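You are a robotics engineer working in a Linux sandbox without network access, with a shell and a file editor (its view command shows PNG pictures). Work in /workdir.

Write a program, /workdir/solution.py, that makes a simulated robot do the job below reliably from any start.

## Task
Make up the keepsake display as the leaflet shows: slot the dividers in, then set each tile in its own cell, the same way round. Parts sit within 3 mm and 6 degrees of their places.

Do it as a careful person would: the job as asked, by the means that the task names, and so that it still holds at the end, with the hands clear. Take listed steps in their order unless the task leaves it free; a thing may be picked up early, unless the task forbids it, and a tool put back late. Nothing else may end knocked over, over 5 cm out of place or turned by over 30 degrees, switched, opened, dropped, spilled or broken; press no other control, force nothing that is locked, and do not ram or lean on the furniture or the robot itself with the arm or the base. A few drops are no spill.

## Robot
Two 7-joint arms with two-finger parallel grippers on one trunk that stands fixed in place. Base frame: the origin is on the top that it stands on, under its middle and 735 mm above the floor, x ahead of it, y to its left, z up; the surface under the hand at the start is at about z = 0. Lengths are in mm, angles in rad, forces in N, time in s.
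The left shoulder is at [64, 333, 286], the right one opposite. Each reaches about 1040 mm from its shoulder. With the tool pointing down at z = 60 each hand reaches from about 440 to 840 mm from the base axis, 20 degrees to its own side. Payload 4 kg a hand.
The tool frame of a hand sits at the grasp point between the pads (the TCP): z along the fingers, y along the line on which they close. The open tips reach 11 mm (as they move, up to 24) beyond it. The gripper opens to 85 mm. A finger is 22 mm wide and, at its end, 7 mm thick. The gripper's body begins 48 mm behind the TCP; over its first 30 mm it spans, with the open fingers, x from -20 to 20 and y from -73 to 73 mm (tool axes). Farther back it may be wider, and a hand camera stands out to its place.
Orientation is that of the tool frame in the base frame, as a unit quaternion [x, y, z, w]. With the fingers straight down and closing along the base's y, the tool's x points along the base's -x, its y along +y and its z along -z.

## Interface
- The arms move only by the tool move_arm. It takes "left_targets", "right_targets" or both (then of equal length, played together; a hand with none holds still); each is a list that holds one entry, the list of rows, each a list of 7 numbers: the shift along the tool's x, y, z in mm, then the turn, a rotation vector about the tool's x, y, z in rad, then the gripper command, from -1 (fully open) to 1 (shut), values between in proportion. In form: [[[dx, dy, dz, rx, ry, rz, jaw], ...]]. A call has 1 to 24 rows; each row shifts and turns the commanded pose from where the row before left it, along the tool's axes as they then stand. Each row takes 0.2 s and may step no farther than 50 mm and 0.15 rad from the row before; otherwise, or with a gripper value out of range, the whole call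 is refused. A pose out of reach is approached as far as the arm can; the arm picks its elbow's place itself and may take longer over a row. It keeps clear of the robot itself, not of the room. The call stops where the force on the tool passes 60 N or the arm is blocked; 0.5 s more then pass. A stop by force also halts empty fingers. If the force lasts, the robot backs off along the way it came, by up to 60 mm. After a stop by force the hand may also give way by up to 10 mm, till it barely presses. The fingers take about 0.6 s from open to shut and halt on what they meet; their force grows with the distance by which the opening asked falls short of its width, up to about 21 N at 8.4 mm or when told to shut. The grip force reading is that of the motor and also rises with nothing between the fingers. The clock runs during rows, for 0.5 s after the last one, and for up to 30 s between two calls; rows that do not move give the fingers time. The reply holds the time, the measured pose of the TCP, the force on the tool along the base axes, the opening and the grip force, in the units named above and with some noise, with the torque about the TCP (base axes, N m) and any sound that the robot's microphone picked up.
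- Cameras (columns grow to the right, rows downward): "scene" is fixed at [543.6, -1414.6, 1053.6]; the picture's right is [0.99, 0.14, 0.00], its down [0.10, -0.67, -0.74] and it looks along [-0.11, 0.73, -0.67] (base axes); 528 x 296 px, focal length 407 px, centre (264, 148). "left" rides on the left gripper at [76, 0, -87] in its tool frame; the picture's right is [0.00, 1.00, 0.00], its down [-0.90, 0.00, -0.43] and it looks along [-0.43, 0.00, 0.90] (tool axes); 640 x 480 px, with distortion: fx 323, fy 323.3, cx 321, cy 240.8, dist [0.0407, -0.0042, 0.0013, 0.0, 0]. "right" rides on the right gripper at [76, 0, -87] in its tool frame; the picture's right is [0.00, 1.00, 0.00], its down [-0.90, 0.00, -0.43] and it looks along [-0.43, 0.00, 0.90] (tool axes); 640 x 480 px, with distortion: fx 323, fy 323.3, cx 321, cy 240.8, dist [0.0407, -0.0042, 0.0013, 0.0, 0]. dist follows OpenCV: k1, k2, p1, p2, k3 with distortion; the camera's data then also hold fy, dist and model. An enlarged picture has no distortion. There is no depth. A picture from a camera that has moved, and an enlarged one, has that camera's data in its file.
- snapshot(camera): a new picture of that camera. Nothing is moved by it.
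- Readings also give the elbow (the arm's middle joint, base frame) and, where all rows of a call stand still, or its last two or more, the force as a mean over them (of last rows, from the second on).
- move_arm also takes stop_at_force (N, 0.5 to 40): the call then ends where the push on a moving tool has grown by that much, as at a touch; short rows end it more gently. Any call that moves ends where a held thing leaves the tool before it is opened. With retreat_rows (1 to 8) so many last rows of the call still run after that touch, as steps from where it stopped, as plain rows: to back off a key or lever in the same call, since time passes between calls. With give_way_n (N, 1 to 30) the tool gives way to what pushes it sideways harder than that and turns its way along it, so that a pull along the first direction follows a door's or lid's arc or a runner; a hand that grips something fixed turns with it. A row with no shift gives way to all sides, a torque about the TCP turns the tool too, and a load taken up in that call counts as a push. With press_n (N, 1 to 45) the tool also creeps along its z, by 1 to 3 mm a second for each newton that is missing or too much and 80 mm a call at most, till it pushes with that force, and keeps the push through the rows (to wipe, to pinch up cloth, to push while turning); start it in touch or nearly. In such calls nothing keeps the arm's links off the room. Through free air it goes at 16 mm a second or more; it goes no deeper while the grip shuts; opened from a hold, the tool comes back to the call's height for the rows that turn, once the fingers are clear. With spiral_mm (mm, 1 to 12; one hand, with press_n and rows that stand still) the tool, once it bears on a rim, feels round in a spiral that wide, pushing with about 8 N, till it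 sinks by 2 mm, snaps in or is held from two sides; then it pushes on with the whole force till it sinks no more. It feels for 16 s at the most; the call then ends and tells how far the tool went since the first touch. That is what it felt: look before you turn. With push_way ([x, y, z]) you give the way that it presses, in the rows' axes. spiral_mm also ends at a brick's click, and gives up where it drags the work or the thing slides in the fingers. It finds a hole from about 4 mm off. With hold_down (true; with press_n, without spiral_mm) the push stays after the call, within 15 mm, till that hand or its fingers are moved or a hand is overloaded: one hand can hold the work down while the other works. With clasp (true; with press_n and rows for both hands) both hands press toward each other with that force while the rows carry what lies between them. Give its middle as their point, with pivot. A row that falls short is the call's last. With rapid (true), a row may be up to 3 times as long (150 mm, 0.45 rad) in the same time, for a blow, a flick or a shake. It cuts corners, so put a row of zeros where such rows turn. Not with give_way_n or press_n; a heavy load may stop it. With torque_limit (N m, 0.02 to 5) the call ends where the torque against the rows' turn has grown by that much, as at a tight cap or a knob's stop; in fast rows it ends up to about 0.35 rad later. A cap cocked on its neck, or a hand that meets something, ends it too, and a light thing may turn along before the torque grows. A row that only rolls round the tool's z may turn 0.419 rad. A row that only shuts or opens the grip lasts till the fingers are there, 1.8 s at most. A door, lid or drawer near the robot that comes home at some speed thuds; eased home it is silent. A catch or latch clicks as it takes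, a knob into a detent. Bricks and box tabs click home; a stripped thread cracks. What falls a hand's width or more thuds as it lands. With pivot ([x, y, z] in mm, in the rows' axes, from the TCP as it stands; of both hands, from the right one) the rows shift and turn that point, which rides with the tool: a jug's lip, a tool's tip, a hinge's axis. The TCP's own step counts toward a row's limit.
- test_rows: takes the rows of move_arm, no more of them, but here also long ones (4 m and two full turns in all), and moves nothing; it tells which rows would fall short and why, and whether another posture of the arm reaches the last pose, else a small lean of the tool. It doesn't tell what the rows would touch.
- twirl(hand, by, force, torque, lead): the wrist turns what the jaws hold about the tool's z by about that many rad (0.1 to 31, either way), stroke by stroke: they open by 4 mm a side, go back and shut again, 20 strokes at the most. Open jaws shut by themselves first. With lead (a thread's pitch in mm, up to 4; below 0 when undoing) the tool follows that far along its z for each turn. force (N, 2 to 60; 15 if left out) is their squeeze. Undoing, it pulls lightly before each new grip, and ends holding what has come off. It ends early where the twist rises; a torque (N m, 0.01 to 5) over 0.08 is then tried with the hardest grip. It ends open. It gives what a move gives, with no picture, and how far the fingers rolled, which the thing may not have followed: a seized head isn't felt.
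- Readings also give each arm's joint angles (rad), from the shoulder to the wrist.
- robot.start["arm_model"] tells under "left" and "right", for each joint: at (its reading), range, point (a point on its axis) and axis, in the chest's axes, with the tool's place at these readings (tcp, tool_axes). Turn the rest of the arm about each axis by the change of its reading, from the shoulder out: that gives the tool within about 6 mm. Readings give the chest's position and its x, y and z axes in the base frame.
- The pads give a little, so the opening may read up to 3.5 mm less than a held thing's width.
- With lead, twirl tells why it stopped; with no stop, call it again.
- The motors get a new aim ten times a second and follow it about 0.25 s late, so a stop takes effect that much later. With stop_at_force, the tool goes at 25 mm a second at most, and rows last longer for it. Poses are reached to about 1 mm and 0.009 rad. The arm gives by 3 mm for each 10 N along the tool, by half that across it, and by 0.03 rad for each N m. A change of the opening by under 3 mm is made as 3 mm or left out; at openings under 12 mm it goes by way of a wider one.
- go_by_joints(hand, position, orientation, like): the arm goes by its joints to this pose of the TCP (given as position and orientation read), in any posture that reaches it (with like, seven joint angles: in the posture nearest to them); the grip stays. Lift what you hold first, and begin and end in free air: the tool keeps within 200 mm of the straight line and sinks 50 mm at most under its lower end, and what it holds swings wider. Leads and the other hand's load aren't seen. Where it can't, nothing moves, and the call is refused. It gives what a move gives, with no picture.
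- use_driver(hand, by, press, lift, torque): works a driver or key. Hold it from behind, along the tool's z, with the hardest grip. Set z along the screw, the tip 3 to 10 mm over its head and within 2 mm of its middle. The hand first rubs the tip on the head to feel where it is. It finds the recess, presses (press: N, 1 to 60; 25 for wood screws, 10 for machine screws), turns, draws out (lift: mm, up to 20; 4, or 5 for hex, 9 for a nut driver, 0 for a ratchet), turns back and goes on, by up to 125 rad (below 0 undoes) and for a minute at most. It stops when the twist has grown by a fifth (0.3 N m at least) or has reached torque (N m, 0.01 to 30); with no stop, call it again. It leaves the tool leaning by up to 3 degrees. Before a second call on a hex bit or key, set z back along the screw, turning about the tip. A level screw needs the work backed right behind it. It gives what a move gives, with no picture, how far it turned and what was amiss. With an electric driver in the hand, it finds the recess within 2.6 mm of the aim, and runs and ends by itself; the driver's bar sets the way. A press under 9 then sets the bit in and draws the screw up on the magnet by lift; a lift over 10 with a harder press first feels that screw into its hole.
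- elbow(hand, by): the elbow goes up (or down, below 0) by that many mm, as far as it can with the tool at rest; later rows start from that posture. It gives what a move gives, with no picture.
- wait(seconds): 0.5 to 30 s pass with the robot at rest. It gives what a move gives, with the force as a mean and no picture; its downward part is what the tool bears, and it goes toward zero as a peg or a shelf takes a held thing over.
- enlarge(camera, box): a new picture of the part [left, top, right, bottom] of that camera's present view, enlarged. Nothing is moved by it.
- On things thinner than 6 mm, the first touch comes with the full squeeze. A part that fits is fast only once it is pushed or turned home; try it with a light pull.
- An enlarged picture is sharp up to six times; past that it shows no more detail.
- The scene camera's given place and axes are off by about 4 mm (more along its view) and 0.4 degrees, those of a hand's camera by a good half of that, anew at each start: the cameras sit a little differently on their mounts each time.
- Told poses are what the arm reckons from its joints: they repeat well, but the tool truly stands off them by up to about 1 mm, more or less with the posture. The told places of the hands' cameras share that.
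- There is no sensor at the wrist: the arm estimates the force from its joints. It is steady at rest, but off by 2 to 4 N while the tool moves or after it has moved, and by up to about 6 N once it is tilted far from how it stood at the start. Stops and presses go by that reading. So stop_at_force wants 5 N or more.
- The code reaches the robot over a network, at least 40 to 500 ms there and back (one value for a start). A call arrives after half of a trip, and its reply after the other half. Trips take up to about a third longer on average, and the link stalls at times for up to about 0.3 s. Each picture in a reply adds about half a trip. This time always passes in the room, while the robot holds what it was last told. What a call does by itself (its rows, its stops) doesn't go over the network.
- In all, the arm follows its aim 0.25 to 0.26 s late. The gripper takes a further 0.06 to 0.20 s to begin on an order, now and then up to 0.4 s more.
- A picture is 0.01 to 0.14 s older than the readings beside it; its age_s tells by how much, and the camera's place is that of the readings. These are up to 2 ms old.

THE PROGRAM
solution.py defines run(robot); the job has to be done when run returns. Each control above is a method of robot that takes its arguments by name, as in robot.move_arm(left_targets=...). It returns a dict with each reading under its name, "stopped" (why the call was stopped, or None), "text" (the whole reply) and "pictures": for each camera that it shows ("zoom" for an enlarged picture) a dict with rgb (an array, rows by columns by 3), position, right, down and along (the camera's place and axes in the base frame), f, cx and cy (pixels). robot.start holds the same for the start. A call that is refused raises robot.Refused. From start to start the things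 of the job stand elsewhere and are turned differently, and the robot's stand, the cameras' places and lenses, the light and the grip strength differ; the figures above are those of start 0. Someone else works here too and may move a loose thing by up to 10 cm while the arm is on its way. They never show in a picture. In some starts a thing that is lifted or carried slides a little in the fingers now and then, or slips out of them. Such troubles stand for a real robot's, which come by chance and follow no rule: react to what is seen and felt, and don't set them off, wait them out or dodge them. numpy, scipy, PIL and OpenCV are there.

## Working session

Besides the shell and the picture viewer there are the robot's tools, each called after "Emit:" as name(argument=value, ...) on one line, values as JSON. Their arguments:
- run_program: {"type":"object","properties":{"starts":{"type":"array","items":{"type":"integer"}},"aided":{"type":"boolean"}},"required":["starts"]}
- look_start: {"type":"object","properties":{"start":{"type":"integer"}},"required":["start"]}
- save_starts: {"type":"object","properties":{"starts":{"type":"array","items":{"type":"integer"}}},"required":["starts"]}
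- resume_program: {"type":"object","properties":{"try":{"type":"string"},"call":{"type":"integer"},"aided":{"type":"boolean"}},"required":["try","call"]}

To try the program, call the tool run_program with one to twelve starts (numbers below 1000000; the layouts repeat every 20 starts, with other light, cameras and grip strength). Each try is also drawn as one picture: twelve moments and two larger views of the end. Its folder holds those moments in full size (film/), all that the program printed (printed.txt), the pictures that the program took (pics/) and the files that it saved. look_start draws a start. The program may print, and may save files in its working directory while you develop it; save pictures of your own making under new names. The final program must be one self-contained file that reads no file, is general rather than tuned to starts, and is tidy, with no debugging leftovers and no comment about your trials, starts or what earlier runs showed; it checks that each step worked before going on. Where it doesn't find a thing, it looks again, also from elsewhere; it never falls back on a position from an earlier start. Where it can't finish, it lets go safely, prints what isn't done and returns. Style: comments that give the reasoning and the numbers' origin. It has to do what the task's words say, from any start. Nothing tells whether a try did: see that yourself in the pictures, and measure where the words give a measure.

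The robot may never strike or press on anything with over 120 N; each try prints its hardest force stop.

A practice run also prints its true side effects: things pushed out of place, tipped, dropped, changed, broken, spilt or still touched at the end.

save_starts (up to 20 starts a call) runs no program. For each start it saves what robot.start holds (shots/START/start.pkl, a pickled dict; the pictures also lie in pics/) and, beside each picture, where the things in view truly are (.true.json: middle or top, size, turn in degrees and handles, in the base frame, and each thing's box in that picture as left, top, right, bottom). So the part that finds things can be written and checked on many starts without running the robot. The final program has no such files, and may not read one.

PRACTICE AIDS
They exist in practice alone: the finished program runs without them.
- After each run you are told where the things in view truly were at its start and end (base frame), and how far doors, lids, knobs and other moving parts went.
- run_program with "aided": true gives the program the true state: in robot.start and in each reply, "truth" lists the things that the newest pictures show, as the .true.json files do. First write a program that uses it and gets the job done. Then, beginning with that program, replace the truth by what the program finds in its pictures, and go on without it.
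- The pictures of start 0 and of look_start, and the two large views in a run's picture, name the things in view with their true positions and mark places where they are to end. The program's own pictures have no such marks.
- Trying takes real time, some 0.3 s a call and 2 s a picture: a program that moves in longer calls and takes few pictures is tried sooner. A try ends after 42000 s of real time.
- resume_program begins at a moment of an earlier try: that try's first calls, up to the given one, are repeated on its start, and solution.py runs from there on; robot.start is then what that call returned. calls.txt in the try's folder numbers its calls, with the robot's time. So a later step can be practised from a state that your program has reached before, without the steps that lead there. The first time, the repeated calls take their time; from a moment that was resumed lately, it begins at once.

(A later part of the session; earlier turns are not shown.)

```bash
cd /workdir && cat src/d_vis.py src/e_kit.py
```

```text
# ---------------------------------------------------------------- pictures and shapes

GAMMA = 2.2


class View:
    """A picture and the pose of the camera that took it."""

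    def __init__(self, picture, mount=np.eye(4)):
        self.image = picture['rgb'].astype(np.float32)
        self.light = 255 * (self.image / 255) ** np.float32(GAMMA)
        self.told = told_camera(picture)
        self.pose = self.told @ mount
        self.focal = np.array([picture['f'], picture.get('fy', picture['f'])])
        self.centre = np.array([picture['cx'], picture['cy']])
        self.lens = np.array(picture.get('dist', np.zeros(5)), float)
        self.blockers = []          # solids, in the base frame, that hide what lies behind them

    @property
    def eye(self):
        return self.pose[:3, 3]

    def project(self, points):
        local = (points - self.eye) @ self.pose[:3, :3]
        xy = np.clip(local[..., :2] / np.maximum(local[..., 2:], 1e-3), -2, 2)
        if self.lens.any():
            k1, k2, p1, p2, k3 = self.lens
            x, y = xy[..., 0], xy[..., 1]
            r2 = x * x + y * y
            grow = 1 + r2 * (k1 + r2 * (k2 + r2 * k3))
            xy = np.stack([x * grow + 2 * p1 * x * y + p2 * (r2 + 2 * x * x),
                           y * grow + 2 * p2 * x * y + p1 * (r2 + 2 * y * y)], -1)
        return xy * self.focal + self.centre

    def shows(self, points, border=3):
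        pixels = self.project(points)
        seen = ((pixels > border) & (pixels < np.array(self.image.shape[1::-1]) - 1 - border)).all(-1)
        for solid in self.blockers:
            seen &= ~solid.hides(points, self.eye)
        return seen

    def colours(self, points, linear=False):
        """The picture's colour at each point of a (rows, columns, 3) array of points."""
        pixels = self.project(points).astype(np.float32)
        return cv2.remap(self.light if linear else self.image, pixels, None, cv2.INTER_LINEAR, borderMode=cv2.BORDER_REPLICATE)

    def pixel_size(self, point):
        """Width in mm of a pixel at this point."""
        return abs((point - self.eye) @ self.pose[:3, 2]) / self.focal[0]


class Solid:
    """A convex body: the points x with normals @ x <= offsets."""

    def __init__(self, normals, offsets):
        self.normals, self.offsets = np.array(normals, float), np.array(offsets, float)

    @classmethod
    def prism(cls, outline, bottom, top):
        ways = np.arange(16) * np.pi / 8
        sides = np.c_[np.cos(ways), np.sin(ways), 0 * ways]
        return cls([*sides, UP, -UP], [*(np.asarray(outline) @ sides[:, :2].T).max(0), top, -bottom])

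    @classmethod
    def box(cls, low, high):
        return cls([*np.eye(3), *-np.eye(3)], [*high, *-np.array(low, float)])

    def placed(self, T, grow=0.0):
        normals = self.normals @ T[:3, :3].T
        return Solid(normals, self.offsets + normals @ T[:3, 3] + grow)

    def holds(self, points):
        return (points @ self.normals.T <= self.offsets).all(-1)

    def hides(self, points, eye):
        """Whether the line from each point to the eye passes through the body."""
        room = self.offsets - points @ self.normals.T
        rate = (eye - points) @ self.normals.T
        reached = room / np.where(np.abs(rate) < 1e-9, 1e-9, rate)
        enters = np.where(rate < 0, reached, 0).max(-1)
        leaves = np.where(rate >= 0, reached, 1).min(-1)
        return np.maximum(enters, 0) < np.minimum(leaves, 1)


class Shape:
    """What a camera can see of a thing: points along its edges and painted lines, and its bodies."""

    def __init__(self, spacing):
        self.spacing = spacing
        self.points, self.ways, self.faces = np.zeros((0, 3)), np.zeros((0, 3)), np.zeros((0, 2, 3))
        self.painted, self.tags = np.zeros(0, bool), np.zeros(0, int)
        self.bodies = []        # (solid, tags of the edges that it can hide)

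    def edge(self, a, b, face, other_face, tag, painted=False, count=None):
        a, b = np.array(a, float), np.array(b, float)
        count = count or max(1, round(np.linalg.norm(b - a) / self.spacing))
        part = (np.arange(count)[:, None] + 0.5) / count
        self.points = np.vstack([self.points, a + part * (b - a)])
        self.ways = np.vstack([self.ways, np.tile(unit(b - a), (count, 1))])
        self.faces = np.vstack([self.faces, np.tile([face, other_face], (count, 1, 1))])
        self.painted = np.r_[self.painted, [painted] * count]
        self.tags = np.r_[self.tags, [tag] * count]

    def loop(self, outline, z, tag, face=UP, painted=False):
        """The edges of a level outline that runs anticlockwise. With face None, they are a wall's foot."""
        corners = np.c_[outline, np.full(len(outline), z)]
        for a, b in zip(corners, np.roll(corners, -1, 0)):
            side = unit(np.cross(b - a, UP))
            self.edge(a, b, side if face is None else face, side if face is None else face, tag, painted)

    def facing(self, T, eye):
        """Which points the thing itself lets an eye see."""
        eye = apply(inv(T), eye)
        seen = (np.einsum('nkj,nj->nk', self.faces, unit(eye - self.points)).max(1) > 0.12)
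        for solid, tags in self.bodies:
            seen &= ~(np.isin(self.tags, tags) & solid.hides(self.points, eye))
        return seen

    def visible(self, T, view):
        return self.facing(T, view.eye) & view.shows(apply(T, self.points))


def rectangle(width, depth):
    return np.array([(-1, -1), (1, -1), (1, 1), (-1, 1)]) * (width / 2, depth / 2)


def circle(radius, corners=24):
    angles = np.arange(corners) * 2 * np.pi / corners
    return radius / np.cos(np.pi / corners) * np.c_[np.cos(angles), np.sin(angles)]


# ---------------------------------------------------------------- fitting a shape to pictures

class Marks:
    """For each visible point of a shape: how far across its edge the picture shows likely edges (mm)."""

    KEPT = 4

    def __init__(self, shape, T, view, reach):
        self.index = np.flatnonzero(shape.visible(T, view))
        points = apply(T, shape.points[self.index])
        ways = shape.ways[self.index] @ T[:3, :3].T
        self.across = unit(np.cross(ways, points - view.eye))
        self.by_thing = np.c_[self.across, np.cross(points - T[:3, 3], self.across)]
        self.by_camera = -np.c_[self.across, np.cross(points - view.eye, self.across)]
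        self.offsets = self.strengths = np.zeros((len(points), self.KEPT))
        if not len(points):
            return
        pixel = view.pixel_size(points.mean(0))
        pitch = max(0.7 * pixel, reach / 40)
        steps = pitch * np.arange(-int(reach / pitch) - 6, int(reach / pitch) + 7)
        lines = points[:, None] + steps[:, None] * self.across[:, None]
        along = np.linspace(-0.4, 0.4, 5) * shape.spacing
        profile = sum(view.colours(lines + s * ways[:, None], True) for s in along) / len(along)
        # Contrast is judged against the brightness nearby, so that dim pictures and shade count alike.
        level = np.sqrt(cv2.blur(profile.mean(2), (9, 1)) + 10)
        smooth = cv2.GaussianBlur(profile, (7, 1), 1.2)
        width = max(2, round(0.7 / pitch))
        plain = cv2.morphologyEx(smooth, cv2.MORPH_OPEN, np.ones((1, 2 * width + 1), np.uint8))   # less thin pale lines
        response = np.linalg.norm(np.roll(plain, -1, 1) - np.roll(plain, 1, 1), axis=2)
        painted = shape.painted[self.index]
        if painted.any():
            pale = smooth[painted].min(2)
            response[painted] = 1.5 * (pale - (np.roll(pale, width, 1) + np.roll(pale, -width, 1)) / 2)
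        response /= level
        before, after = np.roll(response, 1, 1), np.roll(response, -1, 1)
        peaks = np.where((response > before) & (response >= after) & (np.abs(steps) <= reach), response, 0)
        best = np.argsort(-peaks, 1)[:, :self.KEPT]
        take = lambda values: np.take_along_axis(values, best, 1)
        bend = np.minimum(take(before + after - 2 * response), -1e-6)
        self.offsets = steps[best] + pitch * np.clip(0.5 * take(before - after) / bend, -0.5, 0.5)
        height = np.maximum(take(peaks), 0)
        self.strengths = height ** 2 / (height ** 2 + np.maximum(0.5, 0.25 * height[:, :1]) ** 2)

    def match(self, moved, width):
        """For each point, shifted across by `moved`: the miss to its best mark and that mark's weight."""
        miss = self.offsets - moved[:, None]
        weight = self.strengths * np.exp(-0.5 * (miss / width) ** 2)
        best = weight.argmax(1)[:, None]
        return np.take_along_axis(miss, best, 1)[:, 0], np.take_along_axis(weight, best, 1)[:, 0]


def nudged(T, change):
    """T shifted by change[:3] and turned about its own origin by change[3:], both in the base's axes."""
    return pose(T[:3, 3] + change[:3], cv2.Rodrigues(np.asarray(change[3:], float))[0] @ T[:3, :3])


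def polish(shape, T, views, spread, widths=(0.8, 0.5, 0.3)):
    """Least-squares fit to the nearest edges. `spread` says how far each of the six freedoms may go.

    Returns the pose and the share of the visible edges that the pictures bear out.
    """
    total, support = np.zeros(6), 0.0
    for width in widths:
        marks = [Marks(shape, T, view, 3 * width + 0.5) for view in views]
        change = np.zeros(6)
        for _ in range(4):
            A = np.diag(1.0 / np.square(spread))
            b = -A @ (total + change)
            weights = []
            for m, view in zip(marks, views):
                own = max(width, 0.6 * view.pixel_size(T[:3, 3]))
                miss, weight = m.match(m.by_thing @ change, own)
                weights.append(weight)
                A += (m.by_thing.T * weight) @ m.by_thing / own ** 2
                b += (m.by_thing.T * weight) @ miss / own ** 2
            change += np.linalg.solve(A, b)
        T, total = nudged(T, change), total + change
        weights = np.concatenate(weights)
        support = weights.sum() / (len(weights) + 5)
    return T, support


DRAWS = np.random.default_rng(0).standard_normal((6, 300, 6))


def search(shape, T, views, spread, reach):
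    """The pose near T whose edges agree best with the pictures, by ever narrower random draws."""
    marks = [Marks(shape, T, view, reach) for view in views]
    lever = np.vstack([m.by_thing for m in marks]).astype(np.float32)
    if len(lever) < 8:
        return T, 0.0
    offsets = np.vstack([m.offsets for m in marks]).astype(np.float32)
    strengths = np.vstack([m.strengths for m in marks]).astype(np.float32)
    least = max(0.5, views[0].pixel_size(T[:3, 3]))
    mean, root = np.zeros(6), np.diag(spread)
    for draws, width in zip(DRAWS, np.geomspace(max(reach / 4, least), least, len(DRAWS))):
        changes = np.vstack([mean, mean + draws @ root.T])
        miss = (offsets - (changes.astype(np.float32) @ lever.T)[:, :, None]) / np.float32(width)
        score = (strengths / (1 + miss * miss)).max(2).mean(1) - 0.004 * ((changes / spread) ** 2).sum(1)
        best = changes[np.argsort(-score)[:25]]
        mean = best[:10].mean(0)
        root = np.linalg.cholesky(1.5 * np.cov(best.T) + np.diag(np.square(spread)) * 0.004)
    return nudged(T, mean), score.max()


def fit(shape, T, views, spread, reach):
    T, _ = search(shape, T, views, spread, reach)
    return polish(shape, T, views, spread)


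def freedom(shift, rise, tilt, turn):
    return np.array([shift, shift, rise, tilt, tilt, turn], float)


def fit_with_mount(shape, T, views, mount, spread):
    """Fit a thing at rest and the camera's true seat on the hand to views from several sides."""
    # The cameras sit off by some 2.5 mm and 0.25 degrees; the arm adds about 0.3 mm to each view.
    size = 12 + 3 * len(views)
    prior = np.r_[spread, [3] * 3, [0.005] * 3, [0.3] * (size - 12)] ** -2.0
    total = np.zeros(size)
    for width in (2.0, 1.2, 0.8, 0.5, 0.3):
        found = []
        for i, view in enumerate(views):
            view.pose = shifted(view.told @ mount, total[12 + 3 * i:15 + 3 * i])
            m = Marks(shape, T, view, 3 * width + 0.5)
            J = np.zeros((len(m.index), size))
            J[:, :6] = m.by_thing
            J[:, 6:12] = m.by_camera @ np.kron(np.eye(2), view.pose[:3, :3])
            J[:, 12 + 3 * i:15 + 3 * i] = m.by_camera[:, :3]
            found.append((m, J))
        change = np.zeros(size)
        for _ in range(5):
            A, b, shares = np.diag(prior), -prior * (total + change), []
            for m, J in found:
                miss, weight = m.match(J @ change, width)
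                A += (J.T * weight) @ J / width ** 2
                b += (J.T * weight) @ miss / width ** 2
                shares.append(weight.sum() / (len(weight) + 5))
            change += np.linalg.solve(A, b)
        T, mount, total = nudged(T, change[:6]), mount @ pose(change[6:9], change[9:12]), total + change
    return T, mount, min(shares)


# ---------------------------------------------------------------- the kit
# All sizes are those of the parts themselves, taken off close pictures of them (mm).

FRAME_HALF, INSIDE_HALF = np.array([102.0, 87.0]), np.array([93.0, 78.0])
FRAME_HEIGHT, FRAME_DEPTH, MAT_HEIGHT = 29.0, 24.0, 9.0
SLOT_X, SLOT_Y = 39.0, 30.0     # the slots' distances from the middle; the dividers' notches match them
PLATE = 10.0                    # thickness of a tile's plate
X_AXIS, Y_AXIS = np.eye(3)[:2]
RIM_CORNERS = np.c_[rectangle(*2 * FRAME_HALF), np.zeros(4)]
RIM, FOOT, LINE, TOP, STEM = range(5)   # tags of edges


def spans(half, gaps, clear):
    """The stretches of -half..half that keep `clear` away from each of the gaps."""
    ends = [-half, *[g + s * clear for g in sorted(gaps) for s in (-1, 1)], half]
    return list(zip(ends[::2], ends[1::2]))


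def frame_shape():
    """Origin in the middle of the rim's top, x along the long side, the name plate towards -y."""
    shape = Shape(4.0)
    for side in (-1, 1):
        for out, along, slot, i in ((X_AXIS, Y_AXIS, SLOT_Y, 0), (Y_AXIS, X_AXIS, SLOT_X, 1)):
            stretches = spans(INSIDE_HALF[1 - i] - 2, (-slot, slot), 5)
            if i == 1 and side < 0:
                stretches = [stretches[0], stretches[2]]    # the name plate lies between these
            for a, b in stretches:
                # The pale rim looks 0.2 mm broader than it is beside the dark inner wall.
                for distance in (FRAME_HALF[i] - 0.1, INSIDE_HALF[i] - 0.2):
                    shape.edge(side * distance * out + a * along, side * distance * out + b * along, UP, UP, RIM)
    return shape


def frame_walls():
    return [Solid.box((*low, -FRAME_HEIGHT), (*high, 0)).placed(flat(0, 0, 0, yaw)) for yaw in (0, np.pi)
            for low, high in (((INSIDE_HALF[0], -FRAME_HALF[1]), FRAME_HALF),
                              ((-FRAME_HALF[0], INSIDE_HALF[1]), FRAME_HALF))]


class Divider:
    """Origin in the middle of the top edge, x along it. It is the same from either end."""

    THICK, HEIGHT = 4.0, 24.0
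    turns = (0.0, np.pi)

    def __init__(self, name, length, notch, notched_on_top, seat):
        self.name, self.seat, self.length = name, seat, length
        self.pose, self.seated = None, False
        self.depth = self.HEIGHT                                    # from the origin down to the underside
        self.grips = [(np.pi / 2, self.THICK, 0.0)]
        self.tip_height = -14.0                                     # the pads cover 14 of the 24 mm
        half, t, h = length / 2, self.THICK / 2, self.HEIGHT
        self.solids = [Solid.box((-half, -t, -h), (half, t, 0))]
        self.corners = np.array([(x, y, z) for x in (-half, half) for y in (-t, t) for z in (-h, 0)])
        shape = self.shape = Shape(3.0)
        notches = (-notch, notch)
        mouth, floor = (0, -12.2) if notched_on_top else (-h, -11.8)
        for side in (-1, 1):
            y, face = side * t, side * Y_AXIS
            for a, b in spans(half - 1, notches if notched_on_top else (), 4.5):
                shape.edge((a, y, 0), (b, y, 0), UP, face, RIM)
            for a, b in spans(half - 1, () if notched_on_top else notches, 4.5):
                shape.edge((a, y, -h), (b, y, -h), -UP, face, FOOT)
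            for end in (-1, 1):
                shape.edge((end * half, y, -1), (end * half, y, 1 - h), face, end * X_AXIS, STEM, count=10)
            for x in notches:
                for wall in (-2.25, 2.25):
                    shape.edge((x + wall, y, mouth + np.sign(floor - mouth) * 4), (x + wall, y, floor),
                               face, face, STEM, count=3)
        for end in (-1, 1):
            # The ends are short, yet they alone fix the divider's place along itself: so, several points.
            shape.edge((end * half, -0.6, 0), (end * half, 0.6, 0), UP, end * X_AXIS, TOP, count=5)
            for x in notches if notched_on_top else ():
                shape.edge((x + end * 3.7, -0.6, 0), (x + end * 3.7, 0.6, 0), UP, UP, TOP, count=2)


class Tile:
    """Origin in the middle of the plate's top, y towards the head of its keepsake."""

    def __init__(self, name, size, outline, height, grips, upright):
        self.name, self.size, self.outline, self.height = name, np.array(size, float), np.array(outline, float), height
        self.pose, self.seat, self.seated = None, None, False
        self.turns = (0.0,) if upright else (0.0, np.pi)
        self.depth = PLATE
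        self.grips = grips      # heading of the jaws' line, the keepsake's width along it, and its middle
        self.tip_height = height - 16.0
        plate = rectangle(*size)
        self.solids = [Solid.box((*plate[0], -PLATE), (*plate[2], 0)), Solid.prism(outline, 0, height)]
        self.corners = np.vstack([np.c_[plate, [z] * 4] for z in (-PLATE, 0)]
                                 + [np.c_[outline, [height] * len(outline)]])
        self.shape = Shape(2.5)
        self.shape.loop(plate, 0, RIM)
        self.shape.loop(plate, -PLATE, FOOT, face=None)
        self.shape.bodies.append((self.solids[1].placed(np.eye(4), 0.7), [RIM, FOOT, LINE]))

    def lined(self):
        self.shape.loop(rectangle(*self.size * 0.9 + (-0.2, 0.15)), 0, LINE, painted=True)
        return self

    def topped(self, outline, height=None):
        self.shape.loop(np.array(outline, float), height or self.height, TOP)
        return self


def all_round(width):
    return [(heading, width, 0.0) for heading in np.arange(8) * np.pi / 8]


def make_kit():
    """The dividers and tiles in the leaflet's order, each with its seat in the frame's axes."""
    dividers = [Divider('long divider', 192, SLOT_X, True, flat(0, y, 0, 0)) for y in (SLOT_Y, -SLOT_Y)]
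    dividers += [Divider('short divider', 162, SLOT_Y, False, flat(x, 0, 0, np.pi / 2)) for x in (-SLOT_X, SLOT_X)]

    points = np.pi / 2 + np.arange(10) * np.pi / 5
    star = np.c_[np.cos(points), np.sin(points)] * np.tile([15.0, 8.4], 5)[:, None]
    house = [(-11, -14), (11, -14), (11, 3), (0, 15), (-11, 3)]
    lobe = [(11.5, -1.3), (13.3, 1.7), (13.7, 4.3), (13.2, 7), (11.5, 9.6), (9, 11.2), (6.2, 11.6), (3.5, 11)]
    heart = [(0, -13), *lobe, (0, 8.5), *[(-x, y) for x, y in lobe[::-1]]]
    across, along = 0.0, np.pi / 2
    rows = [
        [Tile('cotton reel', (50, 44), circle(12), 28, all_round(24), False).lined().topped(circle(12)),
         Tile('house', (72, 44), house, 24, [(across, 22, 0), (along, 29, 0.5)], True).lined().topped(house),
         Tile('thimble', (50, 44), circle(9.5), 26, all_round(19), False).lined()],
        # A star is held by one point against the two opposite ones, a heart by its point against its lobes.
        [Tile('star', (50, 54), star, 24, [(a, 27.1, 1.4) for a in points[::2]], True).lined().topped(star),
         Tile('photo', (72, 54), rectangle(46, 34), 24, [(along, 34, 0), (across, 46, 0)], True)
         .topped(rectangle(42, 30)).topped(rectangle(45.5, 33.6)),
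         Tile('heart', (50, 54), heart, 24, [(along, 24.6, -0.7), (across, 27.4, 0)], True).topped(heart)],
        [Tile('rose', (50, 44), circle(14), 23, all_round(24), False).lined(),
         Tile('toy block', (72, 44), rectangle(24, 24), 24, [(across, 24, 0), (along, 24, 0)], False).lined()
         .topped(rectangle(18, 18)).topped(circle(4.8, 12)),
         Tile('cork', (50, 44), circle(12), 29, all_round(24), False).lined()]]
    # Each cell is 2 mm larger than its tile, and the dividers between them are 4 mm thick.
    for row, y in zip(rows, (55, 0, -55)):
        for tile, x in zip(row, (-67, 0, 67)):
            tile.seat = flat(x, y, PLATE - FRAME_DEPTH, 0)
    return dividers, [tile for row in rows for tile in row]


def tip_reach(opening):
    """How far the finger tips stand beyond the TCP. They swing on links of 57 mm: 11 mm open, 24 mm shut."""
    return 23.6 - 57.0 + np.sqrt(57.0 ** 2 - (opening / 2 - 6.5) ** 2)


def finger_solids(opening):
    """Pads, the links behind them and the knuckles, in the tool's frame."""
    inner, tip = opening / 2, tip_reach(opening)
    one = [Solid.box((-11, inner, tip - 38), (11, inner + 7.5, tip)),
           Solid.box((-8, inner + 4, tip - 50), (8, inner + 15, tip - 16)),
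           Solid.box((-14, inner + 1, tip - 80), (14, inner + 24, tip - 36)),
           Solid.box((-20, min(inner, 20), -90), (20, 78, tip - 52))]
    return [s.placed(flat(0, 0, 0, yaw)) for s in one for yaw in (0, np.pi)] + [Solid.box((-38, -45, -300), (22, 45, -46))]


CAMERA_BODY = Solid.box((20, -45, -200), (115, 45, -72))
```

```bash
cd /workdir && cat src/g_plan.py src/z_debug.py dev.py
```

```text
# ---------------------------------------------------------------- choosing poses

def hand_balls(opening):
    """Balls (centre, radius) that stand for the hand, in the tool's frame."""
    inner, tip = opening / 2, tip_reach(opening)
    finger = [(x, inner + 4, tip - z, 4) for x in (-7, 0, 7) for z in (4, 12)]
    finger += [(0, inner + 8, tip - 24, 8), (0, inner + 12, tip - 48, 15), (0, 48, -62, 24)]
    balls = [(x, side * y, z, r) for x, y, z, r in finger for side in (-1, 1)]
    balls += [(0, 0, -90, 45), (84, 0, -102, 34), (45, 0, -125, 30), (0, 0, -170, 48), (45, 0, -190, 42),
              (0, 0, -250, 52), (0, 0, -315, 60)]
    return np.array(balls, float)


def room_to(balls, solids):
    return min(((balls[:, :3] @ s.normals.T - s.offsets).max(1) - balls[:, 3]).min() for s in solids)


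def clearance(T, opening, solids):
    """The least room between the hand at T and these solids."""
    balls = hand_balls(opening)
    return room_to(np.c_[apply(T, balls[:, :3]), balls[:, 3]], solids)


def room_between(balls, others):
    return (np.linalg.norm(balls[:, None, :3] - others[:, :3], axis=2) - balls[:, 3:] - others[:, 3]).min()


def crowding(room, wanted):
    """A cost for having less room than wanted; inf for a touch."""
    return np.inf if room < 0.5 else 2.0 * max(0.0, 1 - room / wanted) ** 2


class Grip:
    """A way to take a part: the tool's pose in the part's frame, and what it takes to get there."""

    PAD_MIDDLE = 8.0        # the pads' patch of touch lies about this far behind the tips

    def __init__(self, part, heading, width, middle, flip, lean, roll):
        self.width = width
        self.opening = min(width + 16 + 30 * abs(roll), 85.0)
        x, y = middle * np.cos(heading), middle * np.sin(heading)
        touch = downward(x, y, part.tip_height + self.PAD_MIDDLE, heading - np.pi / 2 + flip, lean)
        back = pose((0, 0, self.PAD_MIDDLE - tip_reach(width)))
        self.tool = touch @ back
        # A tile that is taken askew about the tool's x is set straight by the closing pads.
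        self.askew = touch @ pose(turn=(roll, 0, 0)) @ back


def grips_of(part):
    """All grips on a part with what speaks against each, the plainest first."""
    is_tile = isinstance(part, Tile)
    leans = np.radians([0, -5, 5, -10, 10, -15, 15] + [-20, 20, -26, 26] * is_tile)
    rolls = np.radians([0, -8, 8, -16, 16] if is_tile else [0])
    options = []
    for rank, (heading, width, middle) in enumerate(part.grips):
        # Jaws square to the plate leave the fingers most room in the cell; of two grips, the first is the surer.
        odd = 0.15 * abs(np.sin(2 * heading)) + 0.2 * rank * (len(part.grips) == 2)
        options += [(odd + (lean / 0.35) ** 2 + abs(roll) / 0.2, heading, width, middle, flip, lean, roll)
                    for flip in (0, np.pi) for lean in leans for roll in rolls]
    for cost, *how in sorted(options):
        yield cost, Grip(part, *how)


def best_grip(hand, part, targets, solids, limit=8.0):
    """The cheapest grip with which this hand takes the part and brings it to one of the targets."""
    best = (limit, None, None)
    for cost, grip in grips_of(part):
        if cost >= best[0]:
            break
        pick = part.pose @ grip.askew
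        cost += hand.chain.strain(pick)
        if cost >= best[0]:
            continue
        cost += crowding(clearance(pick, grip.opening, solids), 6.0) + hand.chain.strain(shifted(pick, (0, 0, 60))) / 2
        for target in targets:
            if cost >= best[0]:
                break
            total = cost + hand.chain.strain(target @ grip.tool)
            if total < best[0] and hand.can_reach(pick, grip.opening):
                best = (total, grip, target)
    return best


# ======== DEV HOOKS
import pickle as _pk, time as _time
np.set_printoptions(precision=2, suppress=True, linewidth=200)
_LOG = []
import builtins as _bi, traceback as _tb
_OUT = open('log.txt', 'w')
def print(*a, **k): _bi.print(*a, file=_OUT, flush=True)
def _note(self, hand, part, trouble):
    _bi.print('T:', str(trouble)[:110]); print('TROUBLE', trouble)
    r = self.left.robot.snapshot(camera='scene')
    r2 = self.left.robot.snapshot(camera=hand.side)
    for t in r['truth'] + r2['truth']:
        if _NAMES.get(part.name, part.name) in t['name']: print('   truth', t['name'], t['centre'], t['yaw'], t['tilt'])
Job.note = _note
_NAMES = {'cotton reel':'reel','toy block':'block'}
def _true_pose(t):
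    F = flat(385, -301, 38, -np.pi/4)
    c=np.array(t['centre'],float); T=flat(*c,np.radians(t['yaw']))
    if t['tilt']:
        u,v,_=apply(inv(F),c); d=np.array([np.sign(u)*(abs(u)>392),np.sign(v)*(abs(v)>132),0.]); d=F[:3,:3]@unit(d+1e-9)
        T=pose(c,cv2.Rodrigues(np.cross(UP,d)*np.radians(t['tilt']))[0]@T[:3,:3])
    return T@pose((0,0,(10 - t['size'][2]/2) if 'tile' in t['name'] else 12))
def _begin(self):
    self.frame = flat(385, -301, 38, -np.pi/4)
    self.scenery = [Solid([(0,-.89,.45),(1,0,0),(-1,0,0),UP],[-.89*165+.45*-38,260,230,230]).placed(self.frame), Solid([(0,-1,0)],[-360]).placed(self.frame)]
    for h in (self.left, self.right): h.move(at_height(h.aim, 360))
    self.park(self.left); self.park(self.right)
    for p in self.dividers + self.tiles: self.rough(p)
    self.calibrate(self.left); self.park(self.left); self.calibrate(self.right); self.park(self.right)
    self.frame = self.right.frame
    for h in (self.left, self.right): print(h.side, _p(h.frame), _p(h.mount))
def _rough(self, part):
    if part.pose is None: tr = self.left.robot.start['truth']
    else: tr = self.left.robot.snapshot(camera='scene')['truth']
    if isinstance(part, Tile): ts = [t for t in tr if _NAMES.get(part.name, part.name) in t['name']]
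    else:
        ts = [t for t in tr if t['name'] == part.name and np.hypot(t['centre'][0]-385, t['centre'][1]+301) > 60]
        if part.pose is None: ts = sorted(ts, key=lambda t: -t['centre'][0])[self.dividers.index(part) % 2:]
        else: ts.sort(key=lambda t: np.linalg.norm(t['centre'] - part.pose[:3, 3]))
    if ts: part.pose = _true_pose(ts[0])
def _p(T): return '%s %s' % (T[:3, 3], np.degrees(rotvec(T)))
Job.begin, Job.rough = _begin, _rough
Job.report = lambda self, part, T, s: print('  SEATED', part.name, _p(inv(T) @ part.pose), '%.2f' % s)
_fit0 = fit
def fit(shape, T, views, spread, reach):
    S, s = _fit0(shape, T, views, spread, reach)
    print('   fit #%d' % _N[0], _p(inv(T) @ S), '%.2f' % s)
    _LOG.append(dict(n=[v.n for v in views], T0=T, T=S, s=s, poses=[v.pose for v in views], part=_PART[0], bl=[[(b.normals, b.offsets) for b in v.blockers] for v in views]))
    return S, s
_N = [0]; _PART = ['frame']
_pic0 = Hand.picture
def _picture(self, *a, **k):
    v = _pic0(self, *a, **k); _N[0] += 1; v.n = _N[0]
    _LOG.append(dict(pic=v.n, rgb=cv2.imencode('.jpg', v.image.astype(np.uint8), [1, 97, cv2.IMWRITE_JPEG_SAMPLING_FACTOR, cv2.IMWRITE_JPEG_SAMPLING_FACTOR_444])[1], told=v.told, focal=v.focal, centre=v.centre, lens=v.lens, pose=v.pose, tool=self.now, opening=self.opening))
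    return v
Hand.picture = _picture
_send0 = Hand.send
def _send(self, rows, **o):
    _send0(self, rows, **o)
    extra = [l for l in self.text.split('\n') if not l.startswith(('left', 'right', 'chest', 'clock'))]
    if o or self.stopped or len(rows) <= 4 or extra:
        print('    mv', self.side[0], len(rows), 'e', self.now[:3, 3] - self.aim[:3, 3], '%.1f' % (1000 * gap(self.now, self.aim)[1]), 'z %.1f' % self.now[2, 3], 'F', self.force, 'op', self.opening, self.grip_force, o or '', self.stopped or '', extra or '')
Hand.send = _send
_watch0 = Job.watch
def _watch(self, *a):
    t = _time.process_time(); _watch0(self, *a); print('    watch cpu %.1f' % (_time.process_time() - t))
Job.watch = _watch
_take0 = Job.take
def _take(self, hand, part):
    _PART[0] = part.name; print('==', part.name, hand.side, 'real %.0f' % (_time.time() - _T0))
    return _take0(self, hand, part)
Job.take = _take
_swing0 = Hand.swing
def _swing(self, T):
    ok = _swing0(self, T); print('    swing', self.side[0], ok, T[:3, 3], self.now[:3, 3] - T[:3, 3], 'tilt %.0f' % np.degrees(tilt_of(T)), self.stopped or '')
    return ok
Hand.swing = _swing
_T0 = _time.time()
_run0 = run
def run(robot):
    try: _run0(robot)
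    except Exception as e: _bi.print('EXC', repr(e)[:100]); print(_tb.format_exc())
    finally: _pk.dump(_LOG, open('log.pkl', 'wb')); print('real %.0f' % (_time.time() - _T0))
import pickle, glob, json, sys, time
for f in sorted(glob.glob('/workdir/src/[a-y]_*.py')): exec(compile(open(f).read(), f, 'exec'))
np.set_printoptions(precision=3, suppress=True, linewidth=170)
def overlay(view, items, scale=1):
    im = np.clip(view.image, 0, 255).astype(np.uint8)[:, :, ::-1].copy()
    if scale != 1: im = cv2.resize(im, None, fx=scale, fy=scale, interpolation=cv2.INTER_CUBIC)
    for shape, T in items:
        vis = shape.visible(T, view)
        for p, pa in zip((view.project(apply(T, shape.points[vis])) + .5) * scale - .5, shape.painted[vis]):
            cv2.circle(im, tuple(int(x) for x in np.round(p * 16)), 14, (255, 0, 255) if pa else (0, 255, 0), -1, cv2.LINE_AA, 4)
    return im
def sheet(ims, cols, out='/workdir/v/a.png', sc=1.):
    ims = [cv2.resize(i, None, fx=sc, fy=sc, interpolation=cv2.INTER_AREA) for i in ims]
    h = max(i.shape[0] for i in ims); w = max(i.shape[1] for i in ims); rows = (len(ims) + cols - 1) // cols
    M = np.zeros((rows * h, cols * w, 3), np.uint8)
    for k, i in enumerate(ims): M[k // cols * h:k // cols * h + i.shape[0], k % cols * w:k % cols * w + i.shape[1]] = i
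    cv2.imwrite(out, M)
def rectify(view, T, hx, hy, z, res):
    yy, xx = np.mgrid[hy:-hy - 1e-6:-res, -hx:hx + 1e-6:res]
    return np.clip(view.colours(apply(T, np.stack([xx, yy, xx * 0 + z], -1))), 0, 255).astype(np.uint8)[:, :, ::-1].copy()
def bundle(make, par, T, views, mount, free_mount, widths=(2, 1.2, .8, .5, .3, .25), spread=(5, 5, 5, .1, .1, .1), view_sd=(.3, .0005), fixed=()):
    """fit shape parameters, pose, mount, per-view offsets"""
    names = [k for k in par if k not in fixed]; nv = len(views); par = dict(par)
    off = np.zeros((nv, 6)); tot = np.zeros(6)
    for w in widths:
        for v, o in zip(views, off): v.pose = nudged(v.told @ mount, o)
        sh = make(par); ms = [Marks(sh, T, v, 3 * w + .5) for v in views]
        dP = []
        for k in names:
            s2 = make({**par, k: par[k] + 1e-4}); assert len(s2.points) == len(sh.points), k
            dP.append((s2.points - sh.points) / 1e-4 @ T[:3, :3].T)
        Js = []
        for i, (m, v) in enumerate(zip(ms, views)):
            Rc = v.pose[:3, :3]; J = np.zeros((len(m.index), 12 + 6 * nv + len(names)))
            J[:, :6] = m.by_thing; J[:, 6:9] = m.by_camera[:, :3] @ Rc; J[:, 9:12] = m.by_camera[:, 3:] @ Rc
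            J[:, 12 + 6 * i:18 + 6 * i] = m.by_camera
            for j, d in enumerate(dP): J[:, 12 + 6 * nv + j] = (d[m.index] * m.across).sum(1)
            Js.append(J)
        sd = np.r_[spread, np.array([3, 3, 3, .006, .006, .006]) * (1 if free_mount else 1e-5), np.tile(np.repeat(view_sd, 3), nv), np.full(len(names), 2.)]
        x0 = np.r_[tot, np.zeros(6), off.ravel(), np.zeros(len(names))]; x = np.zeros(len(sd))
        for _ in range(6):
            A = np.diag(1 / sd ** 2); b = -A @ (x0 + x); res = []
            for m, J in zip(ms, Js):
                miss, wt = m.match(J @ x, w); res.append((miss, wt))
                A += (J.T * wt) @ J / w ** 2; b += (J.T * wt) @ miss / w ** 2
            x += np.linalg.solve(A, b)
        T = nudged(T, x[:6]); tot += x[:6]; mount = mount @ pose(x[6:9], x[9:12]); off += x[12:12 + 6 * nv].reshape(nv, 6)
        for j, k in enumerate(names): par[k] += x[12 + 6 * nv + j]
    for v, o in zip(views, off): v.pose = nudged(v.told @ mount, o)
    rms = [(round(float(np.sqrt((wt * mi ** 2).sum() / (wt.sum() + 1e-9))), 3), round(float(wt.mean()), 2) if len(wt) else 0) for mi, wt in res]
    return {k: round(float(v), 2) for k, v in par.items()}, T, mount, off, rms
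def load_log(run):
    L = pickle.load(open(f'/workdir/runs/{run}/log.pkl', 'rb'))
    return {e['pic']: e for e in L if 'pic' in e}, [e for e in L if 'T0' in e]
def log_view(e, pose_=None, bl=()):
    v = View.__new__(View); v.image = cv2.imdecode(e['rgb'], 1).astype(np.float32); v.light = 255 * (v.image / 255) ** np.float32(GAMMA)
    v.told, v.pose, v.focal, v.centre, v.lens = e['told'], e['pose'] if pose_ is None else pose_, e['focal'], e['centre'], e['lens']
    v.blockers = [Solid(*b) for b in bl]
    return v
```

```bash
cd /workdir && cat src/h_job.py
```

```text
# ---------------------------------------------------------------- the job

TALLEST = 50.0      # no loose part stands higher over the table
PARKED = {'left': (280, np.radians(-40), 340), 'right': (400, np.radians(-50), 320)}


class Job:
    def __init__(self, robot):
        self.left, self.right = self.hands = Hand(robot, 'left'), Hand(robot, 'right')
        self.dividers, self.tiles = make_kit()
        self.parts = self.dividers + self.tiles
        self.frame_shape = frame_shape()
        self.frame = None
        self.scenery = []

    def other(self, hand):
        return self.left if hand is self.right else self.right

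    def solids(self, but=None):
        """Everything known that a hand has to keep off."""
        found = [Solid([UP], [0.0]), *self.scenery]
        if self.frame is not None:
            found += [wall.placed(self.frame) for wall in frame_walls()]
        for part in self.parts:
            if part is not but and part.pose is not None:
                found += [solid.placed(part.pose) for solid in part.solids]
        return found

    # ------------------------------------------------------------ getting about

    def travel(self, hand, goal, load=None, opening=None):
        """Up, across and down to the goal, low but over everything. `load`: a held thing's corners, tool frame."""
        balls = hand_balls(hand.opening)
        lowest = balls[:, :3] if load is None else np.vstack([balls[:, :3], load])
        way = hand.path([at_height(goal, hand.aim[2, 3])], 45.0)
        needed = TALLEST + 14 + max(T[2, 3] - apply(T, lowest)[:, 2].min() for T in [hand.aim, *way])
        while self.scenery and needed < 330 and min(
                clearance(at_height(T, needed), OPEN, self.scenery[:1]) for T in way[:-1] or way) < 5:
            needed += 30
        goals = [at_height(hand.aim, needed)] if hand.aim[2, 3] < needed - 1 else []
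        goals += [at_height(goal, needed)] if goal[2, 3] < needed - 1 else []
        other = self.other(hand).body()
        postures = [hand.chain.solve(T) for T in hand.path([*goals, goal], 45.0)[::-3]]
        if any(joints is not None and room_between(hand.body(joints), other) < 30 for joints in postures):
            self.park(self.other(hand))
        if not hand.move(*goals, goal, opening=opening):
            raise Trouble(f'the {hand.side} hand did not arrive ({hand.stopped})')

    def park(self, hand):
        radius, bearing, z = PARKED[hand.side]
        x, y = hand.chain.shoulder[:2] + radius * np.array([np.cos(bearing), np.sin(bearing)])
        goal = downward(x, y, z, bearing + np.pi)
        if gap(goal, hand.now)[0] > 10:
            hand.move(at_height(hand.aim, max(hand.aim[2, 3], 200)), opening=OPEN)
            if self.room_to_swing(hand, goal) < 10 or not hand.swing(goal):
                hand.move(at_height(hand.aim, z), goal)

    def room_to_swing(self, hand, goal):
        """The least room that the arm has while its joints turn evenly to the goal."""
        joints = hand.chain.solve(goal)
        if joints is None:
            return -np.inf
        solids, other = [Solid([UP], [TALLEST]), *self.scenery], self.other(hand).body()
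        bodies = [hand.body(between) for between in np.linspace(hand.joints, joints, 7)[1:]]
        return min(min(room_to(balls, solids), room_between(balls, other)) for balls in bodies)

    def viewpoint(self, hand, point, height=175.0, avoid_yaws=()):
        """A tool pose from which the hand's camera sees this point from above, clear of the fingers."""
        best, solids = (np.inf, None), self.solids()
        options = [(abs(lean) * 2 + (off - 55) / 150, yaw, off, lean) for yaw in np.arange(12) * np.pi / 6
                   for off in (55, 100, 145) for lean in (0, -0.25, 0.25)]
        for cost, yaw, off, lean in sorted(options):
            if cost >= best[0]:
                break
            if abs(np.arctan2(off, height) + lean - 0.35) > 0.42 or any(abs(wrap(yaw - y)) < 1.0 for y in avoid_yaws):
                continue
            T = downward(0, 0, 0, yaw, lean)
            eye = point + (-off * np.cos(yaw), -off * np.sin(yaw), height)
            T = shifted(T, eye - apply(T, hand.camera[:3, 3]))
            cost += hand.chain.strain(T) + 0.1 * abs(wrap(yaw_of(T @ inv(hand.aim))))
            if cost < best[0]:
                cost += crowding(clearance(T, OPEN, solids), 25.0)
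            if cost < best[0] and hand.can_reach(T, OPEN):
                best = (cost, T)
        if best[1] is None:
            raise Trouble(f'the {hand.side} hand cannot look at {np.round(point)}')
        return best[1]

    # ------------------------------------------------------------ the frame and the cameras

    def calibrate(self, hand):
        """Look at the frame from three sides: that gives both its pose and the camera's true seat."""
        views, yaws = [], []
        for _ in range(3):
            T = self.viewpoint(hand, self.frame[:3, 3], 200.0, yaws)
            yaws.append(hand.polar(T)[3])
            self.travel(hand, T)
            views.append(hand.picture(apply(self.frame, RIM_CORNERS), 8))
        guess, _ = fit(self.frame_shape, self.frame, views[:1], freedom(6, 0.1, 0.001, 0.03), 12)
        hand.frame, hand.mount, support = fit_with_mount(self.frame_shape, guess, views, hand.mount,
                                                         freedom(8, 0.3, 0.002, 0.05))
        if support < 0.6:
            raise Trouble('the frame could not be measured')

    def see_frame(self, view, frame, hiding, doubt):
        """The frame's pose in this one view, from a guess that is good to `doubt` mm."""
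        kept = view.blockers
        view.blockers = kept + hiding
        found, _ = polish(self.frame_shape, frame, [view], freedom(doubt, doubt / 2, 0.001, doubt / 200))
        view.blockers = kept
        return found

    def look_at(self, hand, part, points, margin):
        """A view of the points that knows which other things stand in the way of the part."""
        view = hand.picture(points, margin)
        for other in self.tiles:
            if other is not part and other.pose is not None:
                view.blockers.append(other.solids[1].placed(other.pose, 0.7))
        return view

    # ------------------------------------------------------------ taking a part

    def seats(self, hand, part):
        return [hand.frame @ part.seat @ flat(0, 0, 0, turn) for turn in part.turns]

    def take(self, hand, part):
        """Measure the part, take it and lift it off. Returns its pose in the tool's frame."""
        is_tile = isinstance(part, Tile)
        self.rough(part)
        self.travel(hand, self.viewpoint(hand, part.pose[:3, 3]), opening=OPEN)
        first = self.look_at(hand, part, apply(part.pose, part.corners), 20)
        spread = freedom(3, 2, 0.08, 0.05) if is_tile else freedom(3, 0.5, 0.002, 0.03)
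        part.pose, support = fit(part.shape, part.pose, [first], spread, 7)
        if support < 0.5:
            raise Trouble(f'the {part.name} is not where it was seen')
        solids = self.solids(part) + [part.solids[0].placed(part.pose)] * is_tile
        _, grip, _ = best_grip(hand, part, self.seats(hand, part), solids)
        if grip is None:
            raise Trouble(f'the {part.name} is out of reach')
        self.travel(hand, part.pose @ grip.askew @ pose((0, 0, -45)))
        second = self.look_at(hand, part, apply(part.pose, part.corners), 20)
        seen, support = fit(part.shape, part.pose, [second], spread / 2, 4)
        if support < 0.5 or gap(seen, part.pose)[0] > 3:
            raise Trouble(f'the {part.name} has moved')
        part.pose, _ = polish(part.shape, seen, [first, second], spread)
        pick = part.pose @ grip.askew
        hand.set_jaws(grip.opening)
        if not hand.move(pick @ pose((0, 0, -22))) or not hand.move(pick, step=3.0, stop_at_force=8):
            raise Trouble(f'the fingers met something on the way to the {part.name}')
        if not hand.grasp(grip.width):
            hand.set_jaws(grip.opening)
            raise Trouble(f'the {part.name} is not between the fingers')
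        held = inv(hand.now) @ part.pose
        # The pads centre the part between them and set it square to them.
        expected = inv(grip.tool)
        held = pose((held[0, 3], expected[1, 3], held[2, 3]), expected[:3, :3])
        hand.move(shifted(hand.aim, (0, 0, 16)), step=6.0)
        return held

    # ------------------------------------------------------------ putting it in

    def watch(self, hand, part, held):
        """Bring the idle hand's camera to where it sees the held part from another side.

        The holding hand's own camera tells little of how deep the part hangs or how it tilts.
        """
        helper, T = self.other(hand), hand.now @ held
        middle, points = T[:3, 3], apply(T, part.shape.points)
        fingers = [*hand.solids(), CAMERA_BODY.placed(hand.now)]
        own_sight = unit(apply(hand.now, hand.camera[:3, 3]) - middle)

        def poor_view(eye):
            seen = part.shape.facing(T, eye) & ~np.any([s.hides(points, eye) for s in fingers], 0)
            return 4 * (1 - seen.mean()) + 3 * max(0.0, own_sight @ unit(eye - middle) - 0.6)

        def awkward(tool):
            return helper.chain.strain(tool) + tilt_of(tool) ** 2 + crowding(self.room_to_swing(helper, tool) - 20, 40)

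        best = (np.inf, None)
        camera = helper.now @ helper.camera
        if unit(apply(inv(camera), middle)) @ CLEAR_SIGHT > 0.95:
            best = (poor_view(camera[:3, 3]) + awkward(helper.aim) - 0.6, helper.aim)
        eyes = [middle + (far * np.cos(bearing), far * np.sin(bearing), 250)
                for bearing in np.arange(18) * np.pi / 9 for far in (250, 330)]
        for cost, i in sorted((poor_view(eye), i) for i, eye in enumerate(eyes)):
            for heading in np.arange(8) * np.pi / 4:
                tool = aimed(helper, eyes[i], middle, heading)
                if cost + tilt_of(tool) ** 2 < best[0] and helper.chain.strain(tool) < best[0] - cost:
                    best = min(best, (cost + awkward(tool), tool), key=lambda option: option[0])
        if best[1] is None or best[1] is not helper.aim and not helper.swing(best[1]):
            raise Trouble(f'there is no place to watch the {part.name} from')

    def both_views(self, hand, part, T, doubt):
        """Pictures of the part at T from both hands, and the frame as the first of them shows it."""
        helper = self.other(hand)
        corners = apply(T, part.corners)
        body = [s.placed(T, doubt) for s in part.solids]
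        own = self.look_at(hand, part, corners, 28 if isinstance(part, Tile) else 12)
        frame = self.see_frame(own, hand.frame, body, 0.4)
        side = self.look_at(helper, part, np.vstack([corners, apply(frame, RIM_CORNERS)]), 5)
        side.blockers += [*hand.solids(), CAMERA_BODY.placed(hand.now)]
        # The two arms' errors differ; the frame, which both see, ties the side view to this hand.
        side.pose = frame @ inv(self.see_frame(side, helper.frame, body, 1.5)) @ side.pose
        walls = [wall.placed(frame, -0.3) for wall in frame_walls()]
        walls += [d.solids[0].placed(d.pose) for d in self.dividers if d.seated and d is not part]
        for view in (own, side):
            view.blockers += walls
        return [own, side], frame

    def sight(self, hand, part, held, doubt):
        """Measure the held part and the frame in the same pictures. Returns the part in the tool, and the frame."""
        if not hand.holding():
            raise Trouble(f'the {part.name} has slipped out')
        views, frame = self.both_views(hand, part, hand.now @ held, doubt)
        size = np.abs(part.corners).max()
        seen, support = fit(part.shape, hand.now @ held, views, freedom(doubt, doubt, doubt / size, doubt / size),
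                            3 * doubt)
        if support < 0.5:
            raise Trouble(f'the {part.name} cannot be seen in the fingers')
        return inv(hand.now) @ seen, frame

    def insert(self, hand, part, held):
        is_tile = isinstance(part, Tile)
        turn = min(part.turns, key=lambda a: hand.chain.strain(hand.frame @ part.seat @ flat(0, 0, 0, a) @ inv(held)))
        seat = part.seat @ flat(0, 0, 0, turn)
        rim = part.depth - seat[2, 3]       # how high over its seat the part is when its underside meets the rim
        underside = part.corners[part.corners[:, 2] == -part.depth]
        frame = hand.frame
        over = lambda height: shifted(frame @ seat, (0, 0, height)) @ inv(held)
        self.travel(hand, over(rim + 16), apply(held, part.corners))
        part.pose = None
        self.watch(hand, part, held)
        for attempt in range(6):
            held, frame = self.sight(hand, part, held, 3.0)
            hand.move(over(rim + 4), step=6.0, stop_at_force=8)
            held, frame = self.sight(hand, part, held, 1.0)
            bias = self.line_up(hand, over(rim + 2), apply(held, underside))
            went = hand.move(bias @ over(rim - 6), step=1.4, stop_at_force=6)
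            held, _ = self.sight(hand, part, held, 2.0)
            if went and apply(inv(frame) @ hand.now @ held, underside)[:, 2].max() < -3.5:
                break
            hand.move(shifted(hand.aim, (0, 0, 18)), step=5.0)
        else:
            raise Trouble(f'the {part.name} does not go in')
        release = hand.opening + 7
        stop = 0.5 if is_tile else -1.0
        if is_tile:
            walls = [w.placed(frame) for w in frame_walls()] + [d.solids[0].placed(d.pose) for d in self.dividers]
            while clearance(over(stop), release, walls) < 1.5 and stop < rim - 6:
                stop += 1
        hand.move(shifted(hand.aim, (0, 0, over(stop)[2, 3] - hand.now[2, 3])), step=2.0,
                  stop_at_force=7 if is_tile else 20)
        part.pose = hand.now @ held
        hand.set_jaws(release)
        hand.move(hand.aim @ pose((0, 0, -20)), step=8.0)
        hand.move(shifted(hand.aim, (0, 0, 35)), opening=OPEN)
        views, frame = self.both_views(hand, part, frame @ seat, 1.0)
        part.pose, support = fit(part.shape, frame @ seat, views, freedom(1, 2, 0.03, 0.02), 4)
        self.report(part, frame @ seat, support)
        if support < 0.45:
            raise Trouble(f'the {part.name} does not sit right')
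        part.pose, part.seated = frame @ seat, True

    def line_up(self, hand, goal, corners):
        """Bring the tool to the goal more finely than one move does. Returns the offset that aims need."""
        bias = np.eye(4)
        hand.move(goal, step=6.0)
        for _ in range(3):
            miss = (apply(hand.now, corners) - apply(goal, corners))[:, :2]
            if np.abs(miss).max() < 0.65:
                break
            bias = pose(0.5 * (goal[:3, 3] - hand.now[:3, 3]) * (1, 1, 0)) @ bias
            # The arm passes over changes of aim under a millimetre, so the hand bobs up and comes anew.
            hand.move(bias @ shifted(goal, (0, 0, 3)), bias @ goal)
        return bias

    def place(self, part):
        hand = self.left if part.name == 'long divider' else self.right
        for attempt in range(4):
            try:
                if abs(hand.joints[2]) > 0.35:
                    hand.move(at_height(hand.aim, max(hand.aim[2, 3], 160)))
                    hand.swing(hand.aim)
                self.insert(hand, part, self.take(hand, part))
                return
            except Trouble as trouble:
                self.note(hand, part, trouble)
                if hand.holding():
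                    raise
                hand.move(shifted(hand.aim, (0, 0, 50)), opening=OPEN)

    def run(self):
        self.begin()
        for part in self.parts:
            self.place(part)
            if isinstance(part, Divider) and not part.seated:
                break
        for hand in self.hands:
            self.park(hand)


CLEAR_SIGHT = unit((0, -0.15, 1))       # in a hand camera's axes: the part of its picture that the fingers leave free


def aimed(hand, eye, point, heading):
    """The tool pose that has its camera at `eye` and the point in the clear upper part of its picture."""
    T = downward(0, 0, 0, heading)
    sight = (T @ hand.camera)[:3, :3] @ CLEAR_SIGHT
    wanted = unit(point - eye)
    T = pose(turn=unit(np.cross(sight, wanted)) * np.arccos(np.clip(sight @ wanted, -1, 1))) @ T
    return shifted(T, eye - apply(T, hand.camera[:3, 3]))


def run(robot):
    Job(robot).run()
```

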